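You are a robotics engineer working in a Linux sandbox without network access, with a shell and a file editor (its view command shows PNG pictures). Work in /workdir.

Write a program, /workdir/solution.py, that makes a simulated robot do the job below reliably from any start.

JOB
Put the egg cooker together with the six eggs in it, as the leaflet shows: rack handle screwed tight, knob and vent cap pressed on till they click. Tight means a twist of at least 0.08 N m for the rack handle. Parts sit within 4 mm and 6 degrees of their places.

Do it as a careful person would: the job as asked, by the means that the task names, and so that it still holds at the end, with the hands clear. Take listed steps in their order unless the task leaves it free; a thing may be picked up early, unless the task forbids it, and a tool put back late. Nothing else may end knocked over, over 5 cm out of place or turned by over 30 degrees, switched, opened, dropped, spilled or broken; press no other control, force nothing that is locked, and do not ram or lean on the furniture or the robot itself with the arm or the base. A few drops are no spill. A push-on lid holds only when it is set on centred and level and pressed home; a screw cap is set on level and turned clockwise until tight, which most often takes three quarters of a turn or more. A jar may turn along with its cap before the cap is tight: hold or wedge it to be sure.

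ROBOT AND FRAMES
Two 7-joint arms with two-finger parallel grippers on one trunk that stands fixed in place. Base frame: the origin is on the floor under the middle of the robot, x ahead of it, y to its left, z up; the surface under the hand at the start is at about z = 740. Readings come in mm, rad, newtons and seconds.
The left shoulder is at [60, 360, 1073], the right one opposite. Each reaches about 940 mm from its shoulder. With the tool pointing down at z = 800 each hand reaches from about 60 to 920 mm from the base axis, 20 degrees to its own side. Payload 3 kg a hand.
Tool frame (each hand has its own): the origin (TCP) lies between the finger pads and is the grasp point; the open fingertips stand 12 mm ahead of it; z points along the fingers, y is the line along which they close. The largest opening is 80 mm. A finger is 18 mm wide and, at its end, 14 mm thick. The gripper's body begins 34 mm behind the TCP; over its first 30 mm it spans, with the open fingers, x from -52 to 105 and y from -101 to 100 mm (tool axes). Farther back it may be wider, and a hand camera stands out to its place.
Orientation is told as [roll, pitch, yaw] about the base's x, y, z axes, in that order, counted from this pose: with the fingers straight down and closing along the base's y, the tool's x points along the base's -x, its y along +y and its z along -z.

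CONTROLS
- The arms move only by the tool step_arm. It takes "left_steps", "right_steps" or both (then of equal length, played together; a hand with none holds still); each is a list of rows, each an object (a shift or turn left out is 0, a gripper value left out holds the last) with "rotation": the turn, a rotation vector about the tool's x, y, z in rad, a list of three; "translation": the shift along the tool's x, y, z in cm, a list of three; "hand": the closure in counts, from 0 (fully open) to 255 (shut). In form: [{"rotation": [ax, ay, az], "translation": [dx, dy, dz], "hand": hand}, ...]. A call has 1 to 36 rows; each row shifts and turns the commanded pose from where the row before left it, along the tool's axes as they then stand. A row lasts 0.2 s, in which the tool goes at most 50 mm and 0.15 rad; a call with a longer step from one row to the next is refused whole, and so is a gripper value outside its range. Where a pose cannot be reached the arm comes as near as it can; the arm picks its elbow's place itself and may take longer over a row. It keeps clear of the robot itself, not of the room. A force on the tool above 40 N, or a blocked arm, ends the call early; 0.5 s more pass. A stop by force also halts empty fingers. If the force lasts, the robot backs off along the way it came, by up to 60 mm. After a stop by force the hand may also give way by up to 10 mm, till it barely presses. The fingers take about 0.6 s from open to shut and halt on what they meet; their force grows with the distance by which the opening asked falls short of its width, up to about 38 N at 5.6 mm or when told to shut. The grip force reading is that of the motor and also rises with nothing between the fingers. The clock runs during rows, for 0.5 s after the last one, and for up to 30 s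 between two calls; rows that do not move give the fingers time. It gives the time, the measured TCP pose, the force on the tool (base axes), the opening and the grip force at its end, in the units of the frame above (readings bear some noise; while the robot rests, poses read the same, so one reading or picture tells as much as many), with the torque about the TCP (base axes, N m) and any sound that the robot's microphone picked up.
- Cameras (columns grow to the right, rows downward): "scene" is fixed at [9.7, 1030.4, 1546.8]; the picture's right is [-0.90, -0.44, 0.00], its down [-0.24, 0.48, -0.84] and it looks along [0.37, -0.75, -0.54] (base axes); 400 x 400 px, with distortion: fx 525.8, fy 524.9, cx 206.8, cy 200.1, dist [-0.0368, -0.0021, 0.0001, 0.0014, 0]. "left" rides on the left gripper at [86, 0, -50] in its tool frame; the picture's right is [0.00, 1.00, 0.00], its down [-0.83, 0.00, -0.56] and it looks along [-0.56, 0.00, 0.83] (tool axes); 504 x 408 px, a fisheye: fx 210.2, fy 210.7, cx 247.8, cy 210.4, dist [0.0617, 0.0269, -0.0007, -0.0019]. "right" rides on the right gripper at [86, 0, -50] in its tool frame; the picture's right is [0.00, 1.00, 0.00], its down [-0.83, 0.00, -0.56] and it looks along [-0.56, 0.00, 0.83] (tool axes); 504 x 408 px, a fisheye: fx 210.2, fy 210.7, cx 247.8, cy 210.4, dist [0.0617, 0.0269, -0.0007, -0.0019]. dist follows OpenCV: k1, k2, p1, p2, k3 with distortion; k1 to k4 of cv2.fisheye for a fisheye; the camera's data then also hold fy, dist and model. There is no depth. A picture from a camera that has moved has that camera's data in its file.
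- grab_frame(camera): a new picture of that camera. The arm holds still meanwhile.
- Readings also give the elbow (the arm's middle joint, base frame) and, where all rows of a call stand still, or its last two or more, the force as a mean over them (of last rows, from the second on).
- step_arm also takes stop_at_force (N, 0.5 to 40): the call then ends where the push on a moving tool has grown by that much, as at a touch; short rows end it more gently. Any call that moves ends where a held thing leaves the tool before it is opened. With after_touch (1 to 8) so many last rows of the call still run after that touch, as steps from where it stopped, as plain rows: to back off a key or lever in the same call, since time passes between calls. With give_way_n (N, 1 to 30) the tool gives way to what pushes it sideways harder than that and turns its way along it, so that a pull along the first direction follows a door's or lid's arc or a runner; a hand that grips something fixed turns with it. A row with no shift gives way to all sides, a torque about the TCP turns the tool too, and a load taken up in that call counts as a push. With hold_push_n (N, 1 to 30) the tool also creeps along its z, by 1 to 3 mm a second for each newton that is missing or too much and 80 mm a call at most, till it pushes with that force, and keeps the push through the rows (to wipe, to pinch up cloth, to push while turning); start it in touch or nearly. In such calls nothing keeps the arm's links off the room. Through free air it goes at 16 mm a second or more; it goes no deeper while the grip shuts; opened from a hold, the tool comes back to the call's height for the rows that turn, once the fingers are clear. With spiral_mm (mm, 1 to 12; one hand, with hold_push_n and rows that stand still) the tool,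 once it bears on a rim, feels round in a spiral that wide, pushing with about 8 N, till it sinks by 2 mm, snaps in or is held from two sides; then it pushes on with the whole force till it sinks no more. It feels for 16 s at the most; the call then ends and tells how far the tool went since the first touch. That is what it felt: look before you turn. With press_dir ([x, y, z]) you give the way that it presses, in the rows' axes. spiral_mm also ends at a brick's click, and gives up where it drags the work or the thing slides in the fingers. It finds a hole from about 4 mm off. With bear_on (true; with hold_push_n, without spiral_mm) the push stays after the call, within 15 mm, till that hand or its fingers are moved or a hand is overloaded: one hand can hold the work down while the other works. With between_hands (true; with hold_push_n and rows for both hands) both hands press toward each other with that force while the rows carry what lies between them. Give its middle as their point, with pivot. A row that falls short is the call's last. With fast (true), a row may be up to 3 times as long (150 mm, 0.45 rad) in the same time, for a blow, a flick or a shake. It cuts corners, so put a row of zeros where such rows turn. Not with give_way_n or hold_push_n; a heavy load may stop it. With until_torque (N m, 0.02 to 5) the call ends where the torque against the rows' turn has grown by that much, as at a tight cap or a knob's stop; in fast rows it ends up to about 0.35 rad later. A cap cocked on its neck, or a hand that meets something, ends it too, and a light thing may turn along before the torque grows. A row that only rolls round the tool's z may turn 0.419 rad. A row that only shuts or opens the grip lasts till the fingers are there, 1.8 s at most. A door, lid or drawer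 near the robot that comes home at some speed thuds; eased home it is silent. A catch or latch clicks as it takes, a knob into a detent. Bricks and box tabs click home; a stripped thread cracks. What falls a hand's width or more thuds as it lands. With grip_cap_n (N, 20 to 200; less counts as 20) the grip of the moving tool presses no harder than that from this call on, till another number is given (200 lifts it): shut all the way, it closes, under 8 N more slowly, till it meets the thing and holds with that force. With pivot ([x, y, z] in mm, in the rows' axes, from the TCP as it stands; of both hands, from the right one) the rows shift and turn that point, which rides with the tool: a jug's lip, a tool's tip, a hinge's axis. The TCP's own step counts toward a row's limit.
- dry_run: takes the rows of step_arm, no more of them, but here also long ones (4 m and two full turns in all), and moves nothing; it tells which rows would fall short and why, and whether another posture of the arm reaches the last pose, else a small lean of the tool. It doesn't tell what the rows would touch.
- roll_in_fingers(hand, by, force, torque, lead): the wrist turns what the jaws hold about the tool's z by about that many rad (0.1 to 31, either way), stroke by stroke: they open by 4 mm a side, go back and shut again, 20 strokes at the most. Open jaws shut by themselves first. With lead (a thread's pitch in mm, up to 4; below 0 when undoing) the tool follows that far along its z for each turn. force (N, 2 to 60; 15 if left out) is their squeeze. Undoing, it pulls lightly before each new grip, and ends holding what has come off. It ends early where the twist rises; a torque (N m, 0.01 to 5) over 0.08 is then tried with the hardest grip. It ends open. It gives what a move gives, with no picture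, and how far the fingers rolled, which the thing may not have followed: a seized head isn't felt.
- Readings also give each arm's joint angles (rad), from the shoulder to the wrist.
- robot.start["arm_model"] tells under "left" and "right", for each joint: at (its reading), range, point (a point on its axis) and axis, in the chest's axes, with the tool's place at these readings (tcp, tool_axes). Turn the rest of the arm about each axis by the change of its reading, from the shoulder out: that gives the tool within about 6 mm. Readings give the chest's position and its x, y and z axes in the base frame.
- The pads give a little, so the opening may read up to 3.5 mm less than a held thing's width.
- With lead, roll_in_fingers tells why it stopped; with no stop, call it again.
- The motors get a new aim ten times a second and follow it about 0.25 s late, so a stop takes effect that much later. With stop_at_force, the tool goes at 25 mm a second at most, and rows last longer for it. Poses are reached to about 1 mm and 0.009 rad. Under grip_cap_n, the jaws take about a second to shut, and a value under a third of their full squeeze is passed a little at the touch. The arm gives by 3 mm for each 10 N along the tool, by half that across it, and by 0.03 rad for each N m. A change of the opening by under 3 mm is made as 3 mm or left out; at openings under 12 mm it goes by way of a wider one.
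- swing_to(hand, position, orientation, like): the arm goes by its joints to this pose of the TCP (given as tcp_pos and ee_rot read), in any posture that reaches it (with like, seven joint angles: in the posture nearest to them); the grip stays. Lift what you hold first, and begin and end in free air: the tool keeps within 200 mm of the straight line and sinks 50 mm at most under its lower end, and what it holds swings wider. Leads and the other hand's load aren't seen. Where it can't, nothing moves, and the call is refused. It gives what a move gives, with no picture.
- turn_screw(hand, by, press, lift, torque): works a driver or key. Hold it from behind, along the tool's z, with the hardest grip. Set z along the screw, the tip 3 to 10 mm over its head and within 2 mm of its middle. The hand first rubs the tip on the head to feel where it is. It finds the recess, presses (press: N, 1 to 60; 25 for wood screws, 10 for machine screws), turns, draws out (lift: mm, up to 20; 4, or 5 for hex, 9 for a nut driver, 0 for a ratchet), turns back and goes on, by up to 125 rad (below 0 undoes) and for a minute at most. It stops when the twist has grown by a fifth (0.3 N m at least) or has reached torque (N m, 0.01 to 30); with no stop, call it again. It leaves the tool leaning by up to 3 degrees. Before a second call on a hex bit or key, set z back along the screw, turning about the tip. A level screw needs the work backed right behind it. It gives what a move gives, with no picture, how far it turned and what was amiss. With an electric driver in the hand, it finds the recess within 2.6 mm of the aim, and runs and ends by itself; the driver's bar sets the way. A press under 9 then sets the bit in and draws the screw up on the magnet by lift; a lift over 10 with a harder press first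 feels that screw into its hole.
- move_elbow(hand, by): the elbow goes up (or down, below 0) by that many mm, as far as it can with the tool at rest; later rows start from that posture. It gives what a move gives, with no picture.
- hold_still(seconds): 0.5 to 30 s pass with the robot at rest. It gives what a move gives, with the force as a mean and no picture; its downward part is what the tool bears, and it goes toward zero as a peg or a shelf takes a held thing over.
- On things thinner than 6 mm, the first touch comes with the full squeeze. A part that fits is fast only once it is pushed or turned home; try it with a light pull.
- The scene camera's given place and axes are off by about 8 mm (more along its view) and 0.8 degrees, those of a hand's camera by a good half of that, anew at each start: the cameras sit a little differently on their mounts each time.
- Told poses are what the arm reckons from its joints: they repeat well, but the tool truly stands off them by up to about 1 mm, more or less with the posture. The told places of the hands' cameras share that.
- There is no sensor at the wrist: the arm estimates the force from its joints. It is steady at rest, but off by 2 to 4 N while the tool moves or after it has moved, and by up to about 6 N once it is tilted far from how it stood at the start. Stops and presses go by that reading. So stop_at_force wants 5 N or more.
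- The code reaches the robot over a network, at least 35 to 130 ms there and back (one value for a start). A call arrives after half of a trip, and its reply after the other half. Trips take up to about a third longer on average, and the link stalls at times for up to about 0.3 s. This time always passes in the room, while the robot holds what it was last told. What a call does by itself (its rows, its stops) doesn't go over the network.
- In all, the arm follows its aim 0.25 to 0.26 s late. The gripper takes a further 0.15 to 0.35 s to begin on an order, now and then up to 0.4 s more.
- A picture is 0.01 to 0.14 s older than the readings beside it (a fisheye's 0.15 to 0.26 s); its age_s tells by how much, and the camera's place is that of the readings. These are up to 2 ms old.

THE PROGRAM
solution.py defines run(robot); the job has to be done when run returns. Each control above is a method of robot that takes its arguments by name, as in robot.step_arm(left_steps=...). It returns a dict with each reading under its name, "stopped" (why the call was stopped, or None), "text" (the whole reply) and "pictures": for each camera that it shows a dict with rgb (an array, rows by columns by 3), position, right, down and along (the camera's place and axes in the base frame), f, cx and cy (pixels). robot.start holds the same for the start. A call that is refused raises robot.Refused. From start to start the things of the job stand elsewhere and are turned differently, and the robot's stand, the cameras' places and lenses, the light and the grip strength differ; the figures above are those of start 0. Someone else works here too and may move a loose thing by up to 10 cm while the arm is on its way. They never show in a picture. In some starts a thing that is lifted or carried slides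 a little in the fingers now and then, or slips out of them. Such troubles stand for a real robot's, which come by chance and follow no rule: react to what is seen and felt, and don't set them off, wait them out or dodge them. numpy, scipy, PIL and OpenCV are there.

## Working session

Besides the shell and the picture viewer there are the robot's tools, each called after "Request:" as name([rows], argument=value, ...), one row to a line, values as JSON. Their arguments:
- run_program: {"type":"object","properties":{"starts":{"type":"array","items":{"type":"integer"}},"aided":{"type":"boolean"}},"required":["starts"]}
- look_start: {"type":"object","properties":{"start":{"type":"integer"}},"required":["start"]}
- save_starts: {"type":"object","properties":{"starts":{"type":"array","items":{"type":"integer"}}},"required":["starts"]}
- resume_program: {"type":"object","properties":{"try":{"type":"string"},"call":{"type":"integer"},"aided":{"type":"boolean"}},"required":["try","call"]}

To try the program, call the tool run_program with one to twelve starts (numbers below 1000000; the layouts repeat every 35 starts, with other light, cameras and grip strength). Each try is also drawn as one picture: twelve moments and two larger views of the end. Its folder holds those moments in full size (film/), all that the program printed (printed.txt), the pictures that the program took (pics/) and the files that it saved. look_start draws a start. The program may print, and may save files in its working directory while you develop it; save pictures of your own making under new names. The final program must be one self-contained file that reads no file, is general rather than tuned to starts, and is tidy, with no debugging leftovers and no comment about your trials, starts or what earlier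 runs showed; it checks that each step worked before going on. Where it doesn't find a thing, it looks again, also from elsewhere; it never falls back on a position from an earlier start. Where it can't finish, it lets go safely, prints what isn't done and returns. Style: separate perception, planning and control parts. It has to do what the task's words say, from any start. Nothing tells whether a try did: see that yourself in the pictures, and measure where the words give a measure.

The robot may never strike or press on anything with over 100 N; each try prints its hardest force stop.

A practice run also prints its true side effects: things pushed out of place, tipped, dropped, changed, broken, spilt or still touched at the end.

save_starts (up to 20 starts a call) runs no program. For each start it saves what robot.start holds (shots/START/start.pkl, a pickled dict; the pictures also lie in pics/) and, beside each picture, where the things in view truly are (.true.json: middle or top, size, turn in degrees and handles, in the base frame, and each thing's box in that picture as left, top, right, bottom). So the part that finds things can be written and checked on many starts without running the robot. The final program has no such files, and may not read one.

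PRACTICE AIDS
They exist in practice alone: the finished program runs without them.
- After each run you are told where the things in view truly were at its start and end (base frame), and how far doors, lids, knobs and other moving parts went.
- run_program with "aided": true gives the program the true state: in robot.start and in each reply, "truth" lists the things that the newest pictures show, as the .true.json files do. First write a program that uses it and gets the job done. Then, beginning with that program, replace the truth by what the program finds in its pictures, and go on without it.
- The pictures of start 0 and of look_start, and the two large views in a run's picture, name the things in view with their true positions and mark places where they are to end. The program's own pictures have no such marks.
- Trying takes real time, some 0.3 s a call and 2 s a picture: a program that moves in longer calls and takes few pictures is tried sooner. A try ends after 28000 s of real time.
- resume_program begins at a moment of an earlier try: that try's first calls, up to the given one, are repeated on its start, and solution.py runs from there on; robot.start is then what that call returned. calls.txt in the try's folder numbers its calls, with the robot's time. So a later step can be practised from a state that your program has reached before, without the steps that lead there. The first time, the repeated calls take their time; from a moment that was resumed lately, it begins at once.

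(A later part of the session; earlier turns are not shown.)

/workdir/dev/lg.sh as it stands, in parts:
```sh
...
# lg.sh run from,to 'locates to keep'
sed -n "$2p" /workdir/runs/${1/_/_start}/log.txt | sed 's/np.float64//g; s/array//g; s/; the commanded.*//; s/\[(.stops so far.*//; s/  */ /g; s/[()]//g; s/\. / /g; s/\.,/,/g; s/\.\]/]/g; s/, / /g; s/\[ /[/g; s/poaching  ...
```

View /workdir/v/a.png

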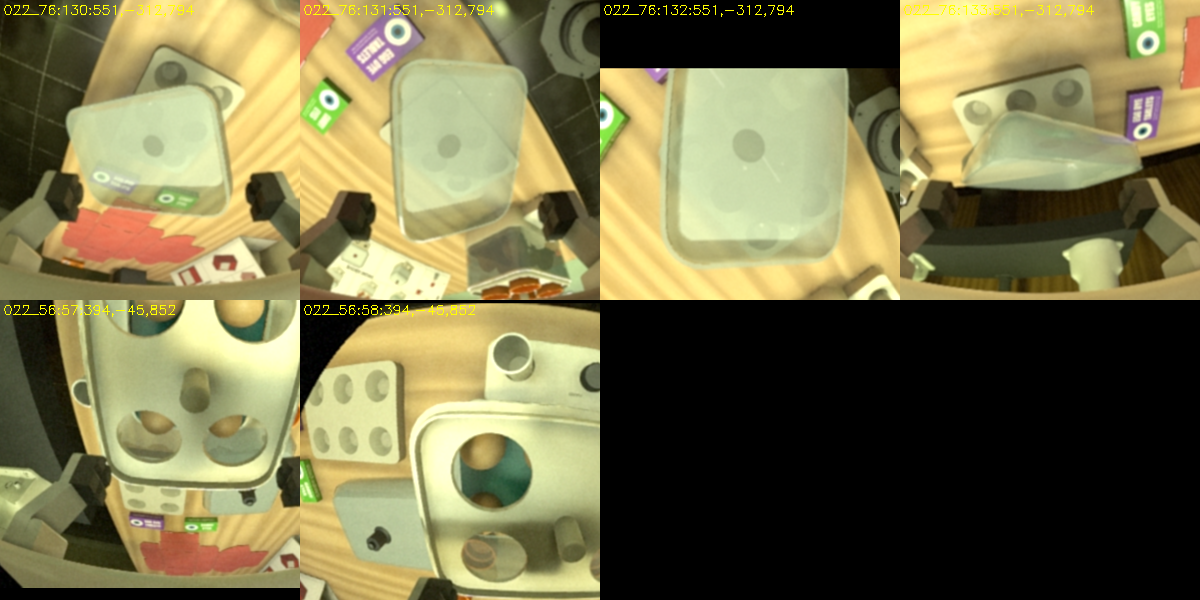

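```bash
cd /workdir && awk '/shot 80 /{f=1} f{print; n++} n>11{exit}' runs/022_start56/log.txt | sed 's/np.float64//g; s/  */ /g' | cut -c1-140; grep -m1 "^#423" runs/022_start71/log.txt | cut -c100-600;  grep -m1 "^#430" runs/022_start71/log.txt | cut -c100-600; cat src/e_kin.py; grep -c "out of reach" runs/02[12]_*/log.txt | grep -v ":0"
```

```text
#283 shot 80 right 
> EXAMINED upper tier 0.08 [ 523. -221. 853.] [ 527.2 -234.9 863.5] 24
> guesses poaching cup [(0.43, array([566., 129., 762.]), 133)]
#284 step r 24 t756.5 [399.4, -519.8, 1079.3] [0.1, -0.1, -0.2] F [0.3, 0.1, 0.7] w 79.2 g 0.1 
#285 step l 25 t762.2 [586.6, 128.5, 830.1] [0.2, -0.3, 176.1] F [1.3, -1.3, -2.1] w 79.2 g 0.1 
#286 shot 81 left 
#287 step l 16 t766.0 [591.4, 59.5, 829.5] [0.1, 0.1, -69.5] F [0.6, -1.4, -0.8] w 79.2 g 0.0 
#288 shot 82 left 
#289 step l 8 t768.3 [560.9, 148.1, 832.3] [-0.8, 0.1, -69.4] F [5.6, -2.2, 3.4] w 79.2 g 0.1 
#290 step l 2 t769.2 [561.0, 148.0, 831.9] [-0.8, 0.0, -69.7] F [9.1, -0.2, 5.3] w 79.2 g 0.0 
#291 shot 83 left 
#292 step l 20 t773.9 [549.8, 115.0, 829.6] [-1.5, 0.7, 45.0] F [3.7, 3.8, 8.5] w 79.2 g 0.0 
 [('left hand out of reach, approached as far as the arm can', 'row 9 (row 9: joint 4 at its end (1 is at the shoulder); short by 38.0 mm and 0.122 rad)')]
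 [('left hand out of reach, approached as far as the arm can', 'row 11 (row 11: joint 2, 4 at its end (1 is at the shoulder); short by 4.0 mm and 0.105 rad)')]

# =============================================================================
# Planning
# =============================================================================

FINGERS_DOWN = np.diag([-1.0, 1.0, -1.0])
WRIST = 207.0  # how far the wrist's middle lies behind the tool's centre


def hand_turn(yaw, pitch=0.0):
    """Tool axes for fingers that point down, lean by pitch about their closing line, and are turned by yaw."""
    return about_z(yaw) @ turn([0, pitch, 0]) @ FINGERS_DOWN


class Kinematics:
    """One arm's joints, from the model that the robot tells."""

    def __init__(self, side, start):
        model = start["arm_model"][side]
        chest = Pose(start["chest position"], np.array(start["chest axes"]).T)
        self.sign = 1 if side == "left" else -1
        self.zero = np.array(model["at"])
        self.low, self.high = np.array(model["range"]).T
        self.points = chest.to_world(model["point"])
        self.axes = unit(np.array(model["axis"]) @ chest.R.T)
        self.tool = chest @ Pose(model["tcp"], np.array(model["tool_axes"]).T)
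        self.shoulder = self.points[0]

    def forward(self, joints):
        """The tool's pose and each joint's point and axis."""
        chain, points, axes = Pose(), [], []
        for point, axis, angle in zip(self.points, self.axes, joints - self.zero):
            points.append(chain.to_world(point))
            axes.append(chain.R @ axis)
            rotation = turn(axis * angle)
            chain = chain @ Pose(point - rotation @ point, rotation)
        return chain @ self.tool, np.array(points), np.array(axes)

    def bearing(self, point):
        return math.atan2(point[1] - self.shoulder[1], point[0] - self.shoulder[0])

    def middle_yaw(self, point):
        """The tool's yaw at the point with the wrist in the middle of its range."""
        return self.bearing(point) - self.sign * math.pi / 4

    def split(self, pose):
        """The tool's lean as a rotation vector, and its yaw as the wrist has to count it."""
        lean, middle = swing_between(-UP, pose.axis), self.middle_yaw(pose.p)
        return turn_vector(lean), middle + wrap(Pose(R=lean.T @ pose.R @ FINGERS_DOWN).yaw - middle)

    def _change(self, start, end):
        """Lean and yaw at the start and their changes up to the end; a small turn is made the short way round."""
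        (lean0, yaw0), (lean1, yaw1) = self.split(start), self.split(end)
        small = start.angle_to(end) < 0.5 and np.linalg.norm(end.p - start.p) < 80
        return lean0, yaw0, lean1 - lean0, wrap(yaw1 - yaw0) if small else yaw1 - yaw0

    def between(self, start, end, shares, arc=False):
        """Poses on the way from start to end, straight or in an arc round the shoulder, as the wrist can turn."""
        lean, yaw, leaning, turning = self._change(start, end)
        places = [start.p + s * (end.p - start.p) for s in shares]
        if arc:
            sweep = self.bearing(end.p) - self.bearing(start.p)
            first, last = start.p - self.shoulder, about_z(-sweep) @ (end.p - self.shoulder)
            places = [self.shoulder + about_z(s * sweep) @ (first + s * (last - first)) for s in shares]
        return [Pose(place, turn(lean + s * leaning) @ hand_turn(yaw + s * turning)) for place, s in zip(places, shares)]

    def steps_between(self, start, end, stride, arc=False):
        """How many steps the way takes, each at most stride mm long and turning the tool by at most 0.135 rad."""
        _, _, leaning, turning = self._change(start, end)
        way = [pose.p for pose in self.between(start, end, np.linspace(0, 1, 9), arc)]
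        length = 8 * np.linalg.norm(np.diff(way, axis=0), axis=1).max()
        return math.ceil(max(length / stride, math.hypot(np.linalg.norm(leaning), turning) / 0.135, 1))

    def reach(self, pose):
        """Joint angles for a pose that the arm can come to from fingers down by leaning the hand, or None."""
        lean, yaw = self.split(pose)
        if abs(yaw - self.middle_yaw(pose.p)) > 2.75:
            return None
        count = 1 + int(np.linalg.norm(lean) / 0.45) if np.linalg.norm(lean) > 0.9 else 1
        joints = None
        for step in self.between(Pose(pose.p, hand_turn(yaw)), pose, np.arange(1, count + 1) / count):
            before, joints = joints, self.solve(step, joints)
            if joints is None or before is not None and np.abs(joints - before).max() > 0.8:
                return None
        return joints

    def solve(self, pose, seed=None):
        """Joint angles with the elbow up that reach the pose well inside their ranges, or None."""
        wrist = pose.p - WRIST * pose.axis
        if np.linalg.norm(wrist - self.shoulder) > 810 or np.linalg.norm(wrist - self.shoulder * (1, -1, 1)) < 300:
            return None
        if seed is None:
            bearing = self.bearing(wrist)
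            seed = [-self.sign * bearing, 0.3, 0, 2.0, 0, 0.85, self.sign * (self.split(pose)[1] - bearing)]
        joints = np.array(seed, float)
        for _ in range(30):
            tool, points, axes = self.forward(joints)
            error = np.concatenate([(pose.p - tool.p) / 300, cv2.Rodrigues(pose.R @ tool.R.T)[0].ravel(),
                                    [-0.3 * joints[2]]])
            if np.linalg.norm(error[:6]) < 2e-3 and abs(joints[2]) < 0.05:
                inside = np.minimum(joints - self.low, self.high - joints)
                return joints if inside.min() > 0.1 and inside[6] > 0.25 and joints[3] > 0.56 else None
            slopes = np.vstack([np.cross(axes, tool.p - points).T / 300, axes.T, 0.3 * np.eye(7)[2]])
            step = np.linalg.solve(slopes.T @ slopes + 1e-3 * np.eye(7), slopes.T @ error)
            joints += step * min(1, 0.5 / np.abs(step).max())
        return None

    def balls(self, joints):
        """Centres and radii of balls that enclose the wrist and the forearm."""
        tool, points, axes = self.forward(joints)
        elbow, wrist = points[3], points[4]
        centres = [tool.p - 150 * tool.axis, tool.p - WRIST * tool.axis, tool.p - 250 * tool.axis,
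                   wrist - 45 * axes[5], wrist + 45 * axes[5]]
        centres += [wrist + s * (elbow - wrist) for s in (0.2, 0.4, 0.6, 0.8, 1.0)]
        return np.array(centres), np.array([58, 58, 55, 68, 68, 85, 80, 80, 80, 85])
runs/021_start79/log.txt:1
runs/022_start54/log.txt:1
runs/022_start71/log.txt:4
```

```bash
cd /workdir; wc -l src/*.py; cat dev/mk.sh; cat src/a_head.py src/b_geom.py
```

```text
    20 src/a_head.py
   322 src/b_geom.py
    83 src/c_parts.py
   159 src/d_see.py
    50 src/d_see2.py
   319 src/d_see3.py
   166 src/d_see4.py
   115 src/e_kin.py
   403 src/f_plan.py
   165 src/f_plan2.py
   154 src/g_ctl.py
   507 src/h_job.py
  2463 total
#!/bin/bash
# mk.sh extra files -> solution.py
cd /workdir; cat src/[a-h]_*.py "$@" > solution.py; python3 -c "import ast;ast.parse(open('solution.py').read())"
"""Assembles the egg cooker as its leaflet shows.

Order of work: beaker and timer knob, rack, rack handle, six eggs, upper tier,
four poaching cups, lid, vent cap.  Lengths are in mm, angles in rad.

The file has five parts: geometry (poses and shapes), perception (finding parts
in the hand cameras' pictures), planning (reach and clearance), control (moving
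one arm) and the job itself.
"""
import copy
import itertools
import math

import cv2
import numpy as np
from scipy import ndimage
from scipy.sparse import csgraph, csr_matrix
from scipy.spatial import cKDTree
from scipy.spatial.transform import Rotation


# =============================================================================
# Geometry
# =============================================================================

UP = np.array([0.0, 0.0, 1.0])
TABLE = 740.0


def unit(v):
    v = np.asarray(v, float)
    return v / (np.linalg.norm(v, axis=-1, keepdims=True) + 1e-12)


def turn(vector):
    """Rotation matrix of a rotation vector."""
    return cv2.Rodrigues(np.asarray(vector, float))[0]


def turn_vector(matrix):
    return Rotation.from_matrix(matrix).as_rotvec()


def about_z(angle):
    return turn(UP * angle)


def swing_between(a, b):
    """The smallest rotation that takes direction a to direction b."""
    normal = np.cross(a, b)
    size = np.linalg.norm(normal)
    if size < 1e-9:
        normal = np.cross(a, [1.0, 0.0, 0.0] if abs(a[0]) < 0.9 else [0.0, 1.0, 0.0])
    return turn(unit(normal) * math.atan2(size, np.dot(a, b)))


def wrap(angle, period=2 * math.pi):
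    return (angle + period / 2) % period - period / 2


class Pose:
    """A place and a rotation; a @ b chains two poses."""

    def __init__(self, p=(0.0, 0.0, 0.0), R=None):
        self.p = np.array(p, float)
        self.R = np.eye(3) if R is None else np.array(R, float)

    @staticmethod
    def flat(x, y, z, yaw=0.0):
        return Pose([x, y, z], about_z(yaw))

    def __matmul__(self, other):
        return Pose(self.p + self.R @ other.p, self.R @ other.R)

    def inverse(self):
        return Pose(-self.R.T @ self.p, self.R.T)

    def to_world(self, points):
        return np.asarray(points, float) @ self.R.T + self.p

    def to_local(self, points):
        return (np.asarray(points, float) - self.p) @ self.R

    def shifted(self, offset):
        return Pose(self.p + offset, self.R)

    def raised(self, height):
        return self.shifted(UP * height)

    def turned(self, matrix, pivot):
        return Pose(pivot + matrix @ (self.p - pivot), matrix @ self.R)

    def angle_to(self, other):
        return np.linalg.norm(turn_vector(other.R @ self.R.T))

    @property
    def axis(self):
        return self.R[:, 2]

    @property
    def tilt(self):
        return math.acos(np.clip(self.R[2, 2], -1, 1))

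    @property
    def yaw(self):
        return math.atan2(self.R[1, 0] - self.R[0, 1], self.R[0, 0] + self.R[1, 1])


# Colour cues, as weights on the logarithms of red, green and blue.  An edge's
# cue says in which way its inner side differs from its outer side.
ANY = np.zeros(3)
BRIGHT = np.array([1.0, 1.0, 1.0]) / 3
TEAL = np.array([-1.0, 0.7, 0.3])
RED = np.array([1.0, -1.0, 0.0])
PALE = np.array([-1.0, 0.0, 1.0])


class Loop:
    """A level edge with the form of a rounded rectangle or a circle."""

    def __init__(self, half, corner, z, cue, at=(0.0, 0.0), keep=None, spacing=4.0):
        hx, hy = (half, half) if np.isscalar(half) else half
        points, normals = [], []
        arc_count = max(4, round(corner * math.pi / 2 / spacing))
        for quarter, (sx, sy) in enumerate(((1, 1), (-1, 1), (-1, -1), (1, -1))):
            angles = (quarter + (np.arange(arc_count) + 0.5) / arc_count) * math.pi / 2
            out = np.stack([np.cos(angles), np.sin(angles)], 1)
            centre = np.array([sx * (hx - corner), sy * (hy - corner)])
            points.append(centre + corner * out)
            normals.append(out)
            following = centre * ((-1, 1) if quarter % 2 == 0 else (1, -1))
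            count = round(np.linalg.norm(following - centre) / spacing)
            side = np.array([-math.sin(quarter * math.pi / 2), math.cos(quarter * math.pi / 2)])
            shares = (np.arange(count)[:, None] + 0.5) / max(count, 1)
            points.append(centre + shares * (following - centre) + corner * side)
            normals.append(np.tile(side, (count, 1)))
        points, normals = np.concatenate(points) + at, np.concatenate(normals)
        if keep:
            normals, points = normals[keep(points)], points[keep(points)]
        self.points = np.column_stack([points, np.full(len(points), z)])
        self.normals = np.column_stack([normals, np.zeros(len(points))])
        self.tangents = np.cross(UP, self.normals)
        self.z, self.cue = z, cue

    def shows_to(self, eye):
        """An edge at the part's foot shows from below, any other from above."""
        return eye[2] > self.z if self.z else eye[2] < 0


class Line:
    """A straight edge that shows from any side."""

    def __init__(self, start, end, outward, cue):
        self.points = np.linspace(start, end, 5)
        self.tangents, self.normals = (np.tile(unit(v), (5, 1)) for v in (np.subtract(end, start), outward))
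        self.cue = cue

    def shows_to(self, eye):
        return True


def circle(radius, z, cue, at=(0.0, 0.0)):
    return Loop(radius, radius, z, cue, at, spacing=3.0)


class Prism:
    """An upright solid on a rounded rectangle."""

    def __init__(self, half, corner, z0, z1, at=(0.0, 0.0)):
        self.half, self.corner, self.at = np.broadcast_to(half, 2), corner, np.array(at)
        self.z0, self.z1 = z0, z1

    def distance(self, points):
        q = np.abs(points[..., :2] - self.at) - self.half + self.corner
        side = (np.hypot(np.maximum(q[..., 0], 0), np.maximum(q[..., 1], 0))
                + np.minimum(q.max(-1), 0) - self.corner)
        end = np.maximum(self.z0 - points[..., 2], points[..., 2] - self.z1)
        return np.hypot(np.maximum(side, 0), np.maximum(end, 0)) + np.minimum(np.maximum(side, end), 0)

    def surface(self, spacing):
        """Points that cover the solid's skin."""
        levels = np.linspace(self.z0, self.z1, math.ceil((self.z1 - self.z0) / spacing) + 1)
        grids = [np.linspace(-h, h, math.ceil(2 * h / spacing) + 1) for h in self.half]
        x, y = (g.ravel() for g in np.meshgrid(*grids))
        rim = (np.abs(x) == self.half[0]) | (np.abs(y) == self.half[1])
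        flat = np.column_stack([x, y])
        core = np.clip(flat, self.corner - self.half, self.half - self.corner)
        reach = np.linalg.norm(flat - core, axis=1, keepdims=True)
        flat = core + unit(flat - core) * np.minimum(reach, self.corner) + self.at
        layers = [flat if z in (self.z0, self.z1) else flat[rim] for z in levels]
        return np.concatenate([np.column_stack([f, np.full(len(f), z)]) for f, z in zip(layers, levels)])


class Lathe:
    """A solid of revolution, from (radius, height) pairs that go upward."""

    def __init__(self, profile, cue=None, at=(0.0, 0.0)):
        self.profile = np.array([(0, profile[0][1]), *profile, (0, profile[-1][1])], float)
        self.cue, self.at = cue, np.array([*at, 0.0])
        self.steps = np.diff(self.profile, axis=0)
        self.faces = unit(self.steps[:, ::-1] * (1, -1))
        self.z0, self.z1 = self.profile[0, 1], self.profile[-1, 1]

    def radius_at(self, z):
        return np.interp(z, self.profile[1:-1, 1], self.profile[1:-1, 0], left=0, right=0)

    def distance(self, points):
        r = np.hypot(points[..., 0] - self.at[0], points[..., 1] - self.at[1])
        z = points[..., 2]
        nearest = np.full(r.shape, np.inf)
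        for (r0, z0), (dr, dz) in zip(self.profile, self.steps):
            share = np.clip(((r - r0) * dr + (z - z0) * dz) / (dr * dr + dz * dz), 0, 1)
            nearest = np.minimum(nearest, (r - r0 - share * dr) ** 2 + (z - z0 - share * dz) ** 2)
        return np.sqrt(nearest) * np.where(r < self.radius_at(z), -1, 1)

    def _along_profile(self, spacing):
        """Points on the profile and the profile's normals there."""
        counts = np.maximum(1, np.round(np.linalg.norm(self.steps, axis=1) / spacing)).astype(int)
        index = np.repeat(np.arange(len(counts)), counts)
        shares = np.concatenate([(np.arange(n) + 0.5) / n for n in counts])
        return self.profile[index] + shares[:, None] * self.steps[index], self.faces[index]

    def surface(self, spacing):
        rings = np.concatenate([self._along_profile(spacing)[0], self.profile])
        angles = [np.linspace(0, 2 * math.pi, math.ceil(2 * math.pi * r / spacing) + 1, endpoint=False)
                  for r, _ in rings]
        return self.at + np.concatenate([np.column_stack([r * np.cos(a), r * np.sin(a), np.full(len(a), z)])
                                         for (r, z), a in zip(rings, angles)])

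    def outline(self, eye):
        """Points of the outline as seen from eye, with their outward normals."""
        eye = eye - self.at
        reach, bearing = math.hypot(eye[0], eye[1]) + 1e-6, math.atan2(eye[1], eye[0])
        rz, normal = self._along_profile(2.5)
        cosine = (rz[:, 0] - normal[:, 1] * (eye[2] - rz[:, 1]) / np.maximum(normal[:, 0], 1e-6)) / reach
        seen = np.abs(cosine) < 0.98
        angles = bearing + np.concatenate([np.arccos(cosine[seen]), -np.arccos(cosine[seen])])
        rz, normal = np.tile(rz[seen], (2, 1)), np.tile(normal[seen], (2, 1))

        def revolve(pairs, angles):
            return np.column_stack([pairs[:, 0] * np.cos(angles), pairs[:, 0] * np.sin(angles), pairs[:, 1]])

        points, normals = [revolve(rz, angles)], [revolve(normal, angles)]
        for (r, z), below, above in zip(self.profile[1:-1], self.faces[:-1], self.faces[1:]):
            if below[0] * above[1] - below[1] * above[0] <= 0:
                continue
            angles = bearing + np.linspace(0, 2 * math.pi, max(12, round(2.5 * r)), endpoint=False)
            facing = [n[0] * (reach * np.cos(angles - bearing) - r) + n[1] * (eye[2] - z) for n in (below, above)]
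            edge = facing[0] * facing[1] < 0
            blend = np.abs(facing[1][edge, None]) * below + np.abs(facing[0][edge, None]) * above
            points.append(revolve(np.tile((r, z), (edge.sum(), 1)), angles[edge]))
            normals.append(revolve(unit(blend), angles[edge]))
        return np.concatenate(points) + self.at, np.concatenate(normals)


class Shape:
    """A part's solids, visible edges and colour; the origin is the middle of its foot."""

    def __init__(self, name, solids, loops=(), tint=(0, 0, 0), plain=0.5, symmetry=0, tilts=(0,), fallen=(),
                 decks=(), bulk=()):
        self.name, self.solids, self.loops = name, solids, loops
        self.tint = np.array(tint)  # its colour against the table top's, as View.tints counts it
        self.plain = plain  # the support, in close pictures, from which its pose is beyond doubt
        self.symmetry = symmetry  # smallest turn that leaves it alike; 0 for a round part
        self.tilts = np.radians(tilts)  # tilts of its axis at which it usually rests on the table
        self.all_tilts = np.radians([*tilts, *fallen])  # and those that it may take after a fall
        self.decks = decks  # heights at which other parts may come to lie on it
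        self.skin = np.concatenate([s.surface(6.0) for s in solids])
        self.fine_skin = np.concatenate([s.surface(1.0) for s in (*solids, *bulk)]).astype(np.float32)
        self.height = max(s.z1 for s in solids)
        self.middle = UP * self.height / 2
        self.radius = np.hypot(self.skin[:, 0], self.skin[:, 1]).max()
        self.reach = np.linalg.norm(self.skin - self.middle, axis=1).max()

    def distance(self, points):
        return np.min([s.distance(points) for s in self.solids], axis=0)

    def resting(self, tilt):
        """Its pose at that tilt, counted from the point of the table under its middle."""
        R = turn([0, tilt, 0])
        return Pose(-R @ self.middle - UP * ((self.skin - self.middle) @ R[2]).min(), R)

    def settled(self, pose, floor=TABLE):
        """The pose in which it comes to rest on a floor when it is let go at a pose."""
        tilt = min(self.all_tilts, key=lambda tilt: abs(tilt - pose.tilt))
        axis = about_z(math.atan2(pose.axis[1], pose.axis[0])) @ turn([0, tilt, 0]) @ UP
        pose = pose.turned(swing_between(pose.axis, axis), pose.to_world(self.middle))
        return pose.raised(floor - pose.to_world(self.skin)[:, 2].min())

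    def alike_near(self, goal, pose):
        """The goal, turned about its axis as near to the pose as leaves the shape looking the same."""
        yaw = (goal.inverse() @ pose).yaw
        return goal @ Pose(R=about_z(yaw - wrap(yaw, self.symmetry) if self.symmetry else yaw))

    def edges(self, eye):
        """Edge points, their tangents, outward normals and cues, as seen from eye."""
        parts = [(loop.points, loop.tangents, loop.normals, loop.cue) for loop in self.loops if loop.shows_to(eye)]
        for solid in self.solids:
            if isinstance(solid, Lathe) and solid.cue is not None:
                points, normals = solid.outline(eye)
                parts.append((points, unit(np.cross(normals, eye - points)), normals, solid.cue))
        if not parts:
            return (np.zeros((0, 3)),) * 4
        cues = np.concatenate([np.tile(part[3], (len(part[0]), 1)) for part in parts])
        return (*(np.concatenate([part[i] for part in parts]) for i in range(3)), cues)


class Part:
    """A shape at a pose in the base frame."""

    def __init__(self, shape, pose):
        self.shape, self.pose = shape, pose
        self.on = None  # the part that carries it, once it is in its seat
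        self.strayed = False  # it was lost, and hasn't been taken since it was found again

    @property
    def middle(self):
        return self.pose.to_world(self.shape.middle)

    @property
    def skin(self):
        return self.pose.to_world(self.shape.skin)

    @property
    def floor(self):
        """The height of its lowest point."""
        return self.skin[:, 2].min()

    def upended(self):
        """The same part, end for end."""
        return Part(self.shape, self.pose @ Pose(2 * self.shape.middle, turn([math.pi, 0, 0])))

    def overlaps(self, others):
        return any(a.distance(b.middle[None])[0] < 1 for other in others for a, b in ((other, self), (self, other)))

    def distance(self, points):
        """Distance of points from the part; only a lower bound for far points."""
        result = np.linalg.norm(points - self.middle, axis=-1) - self.shape.reach
        near = result < 30
        if near.any():
            result[near] = self.shape.distance(self.pose.to_local(points[near]))
        return result
```

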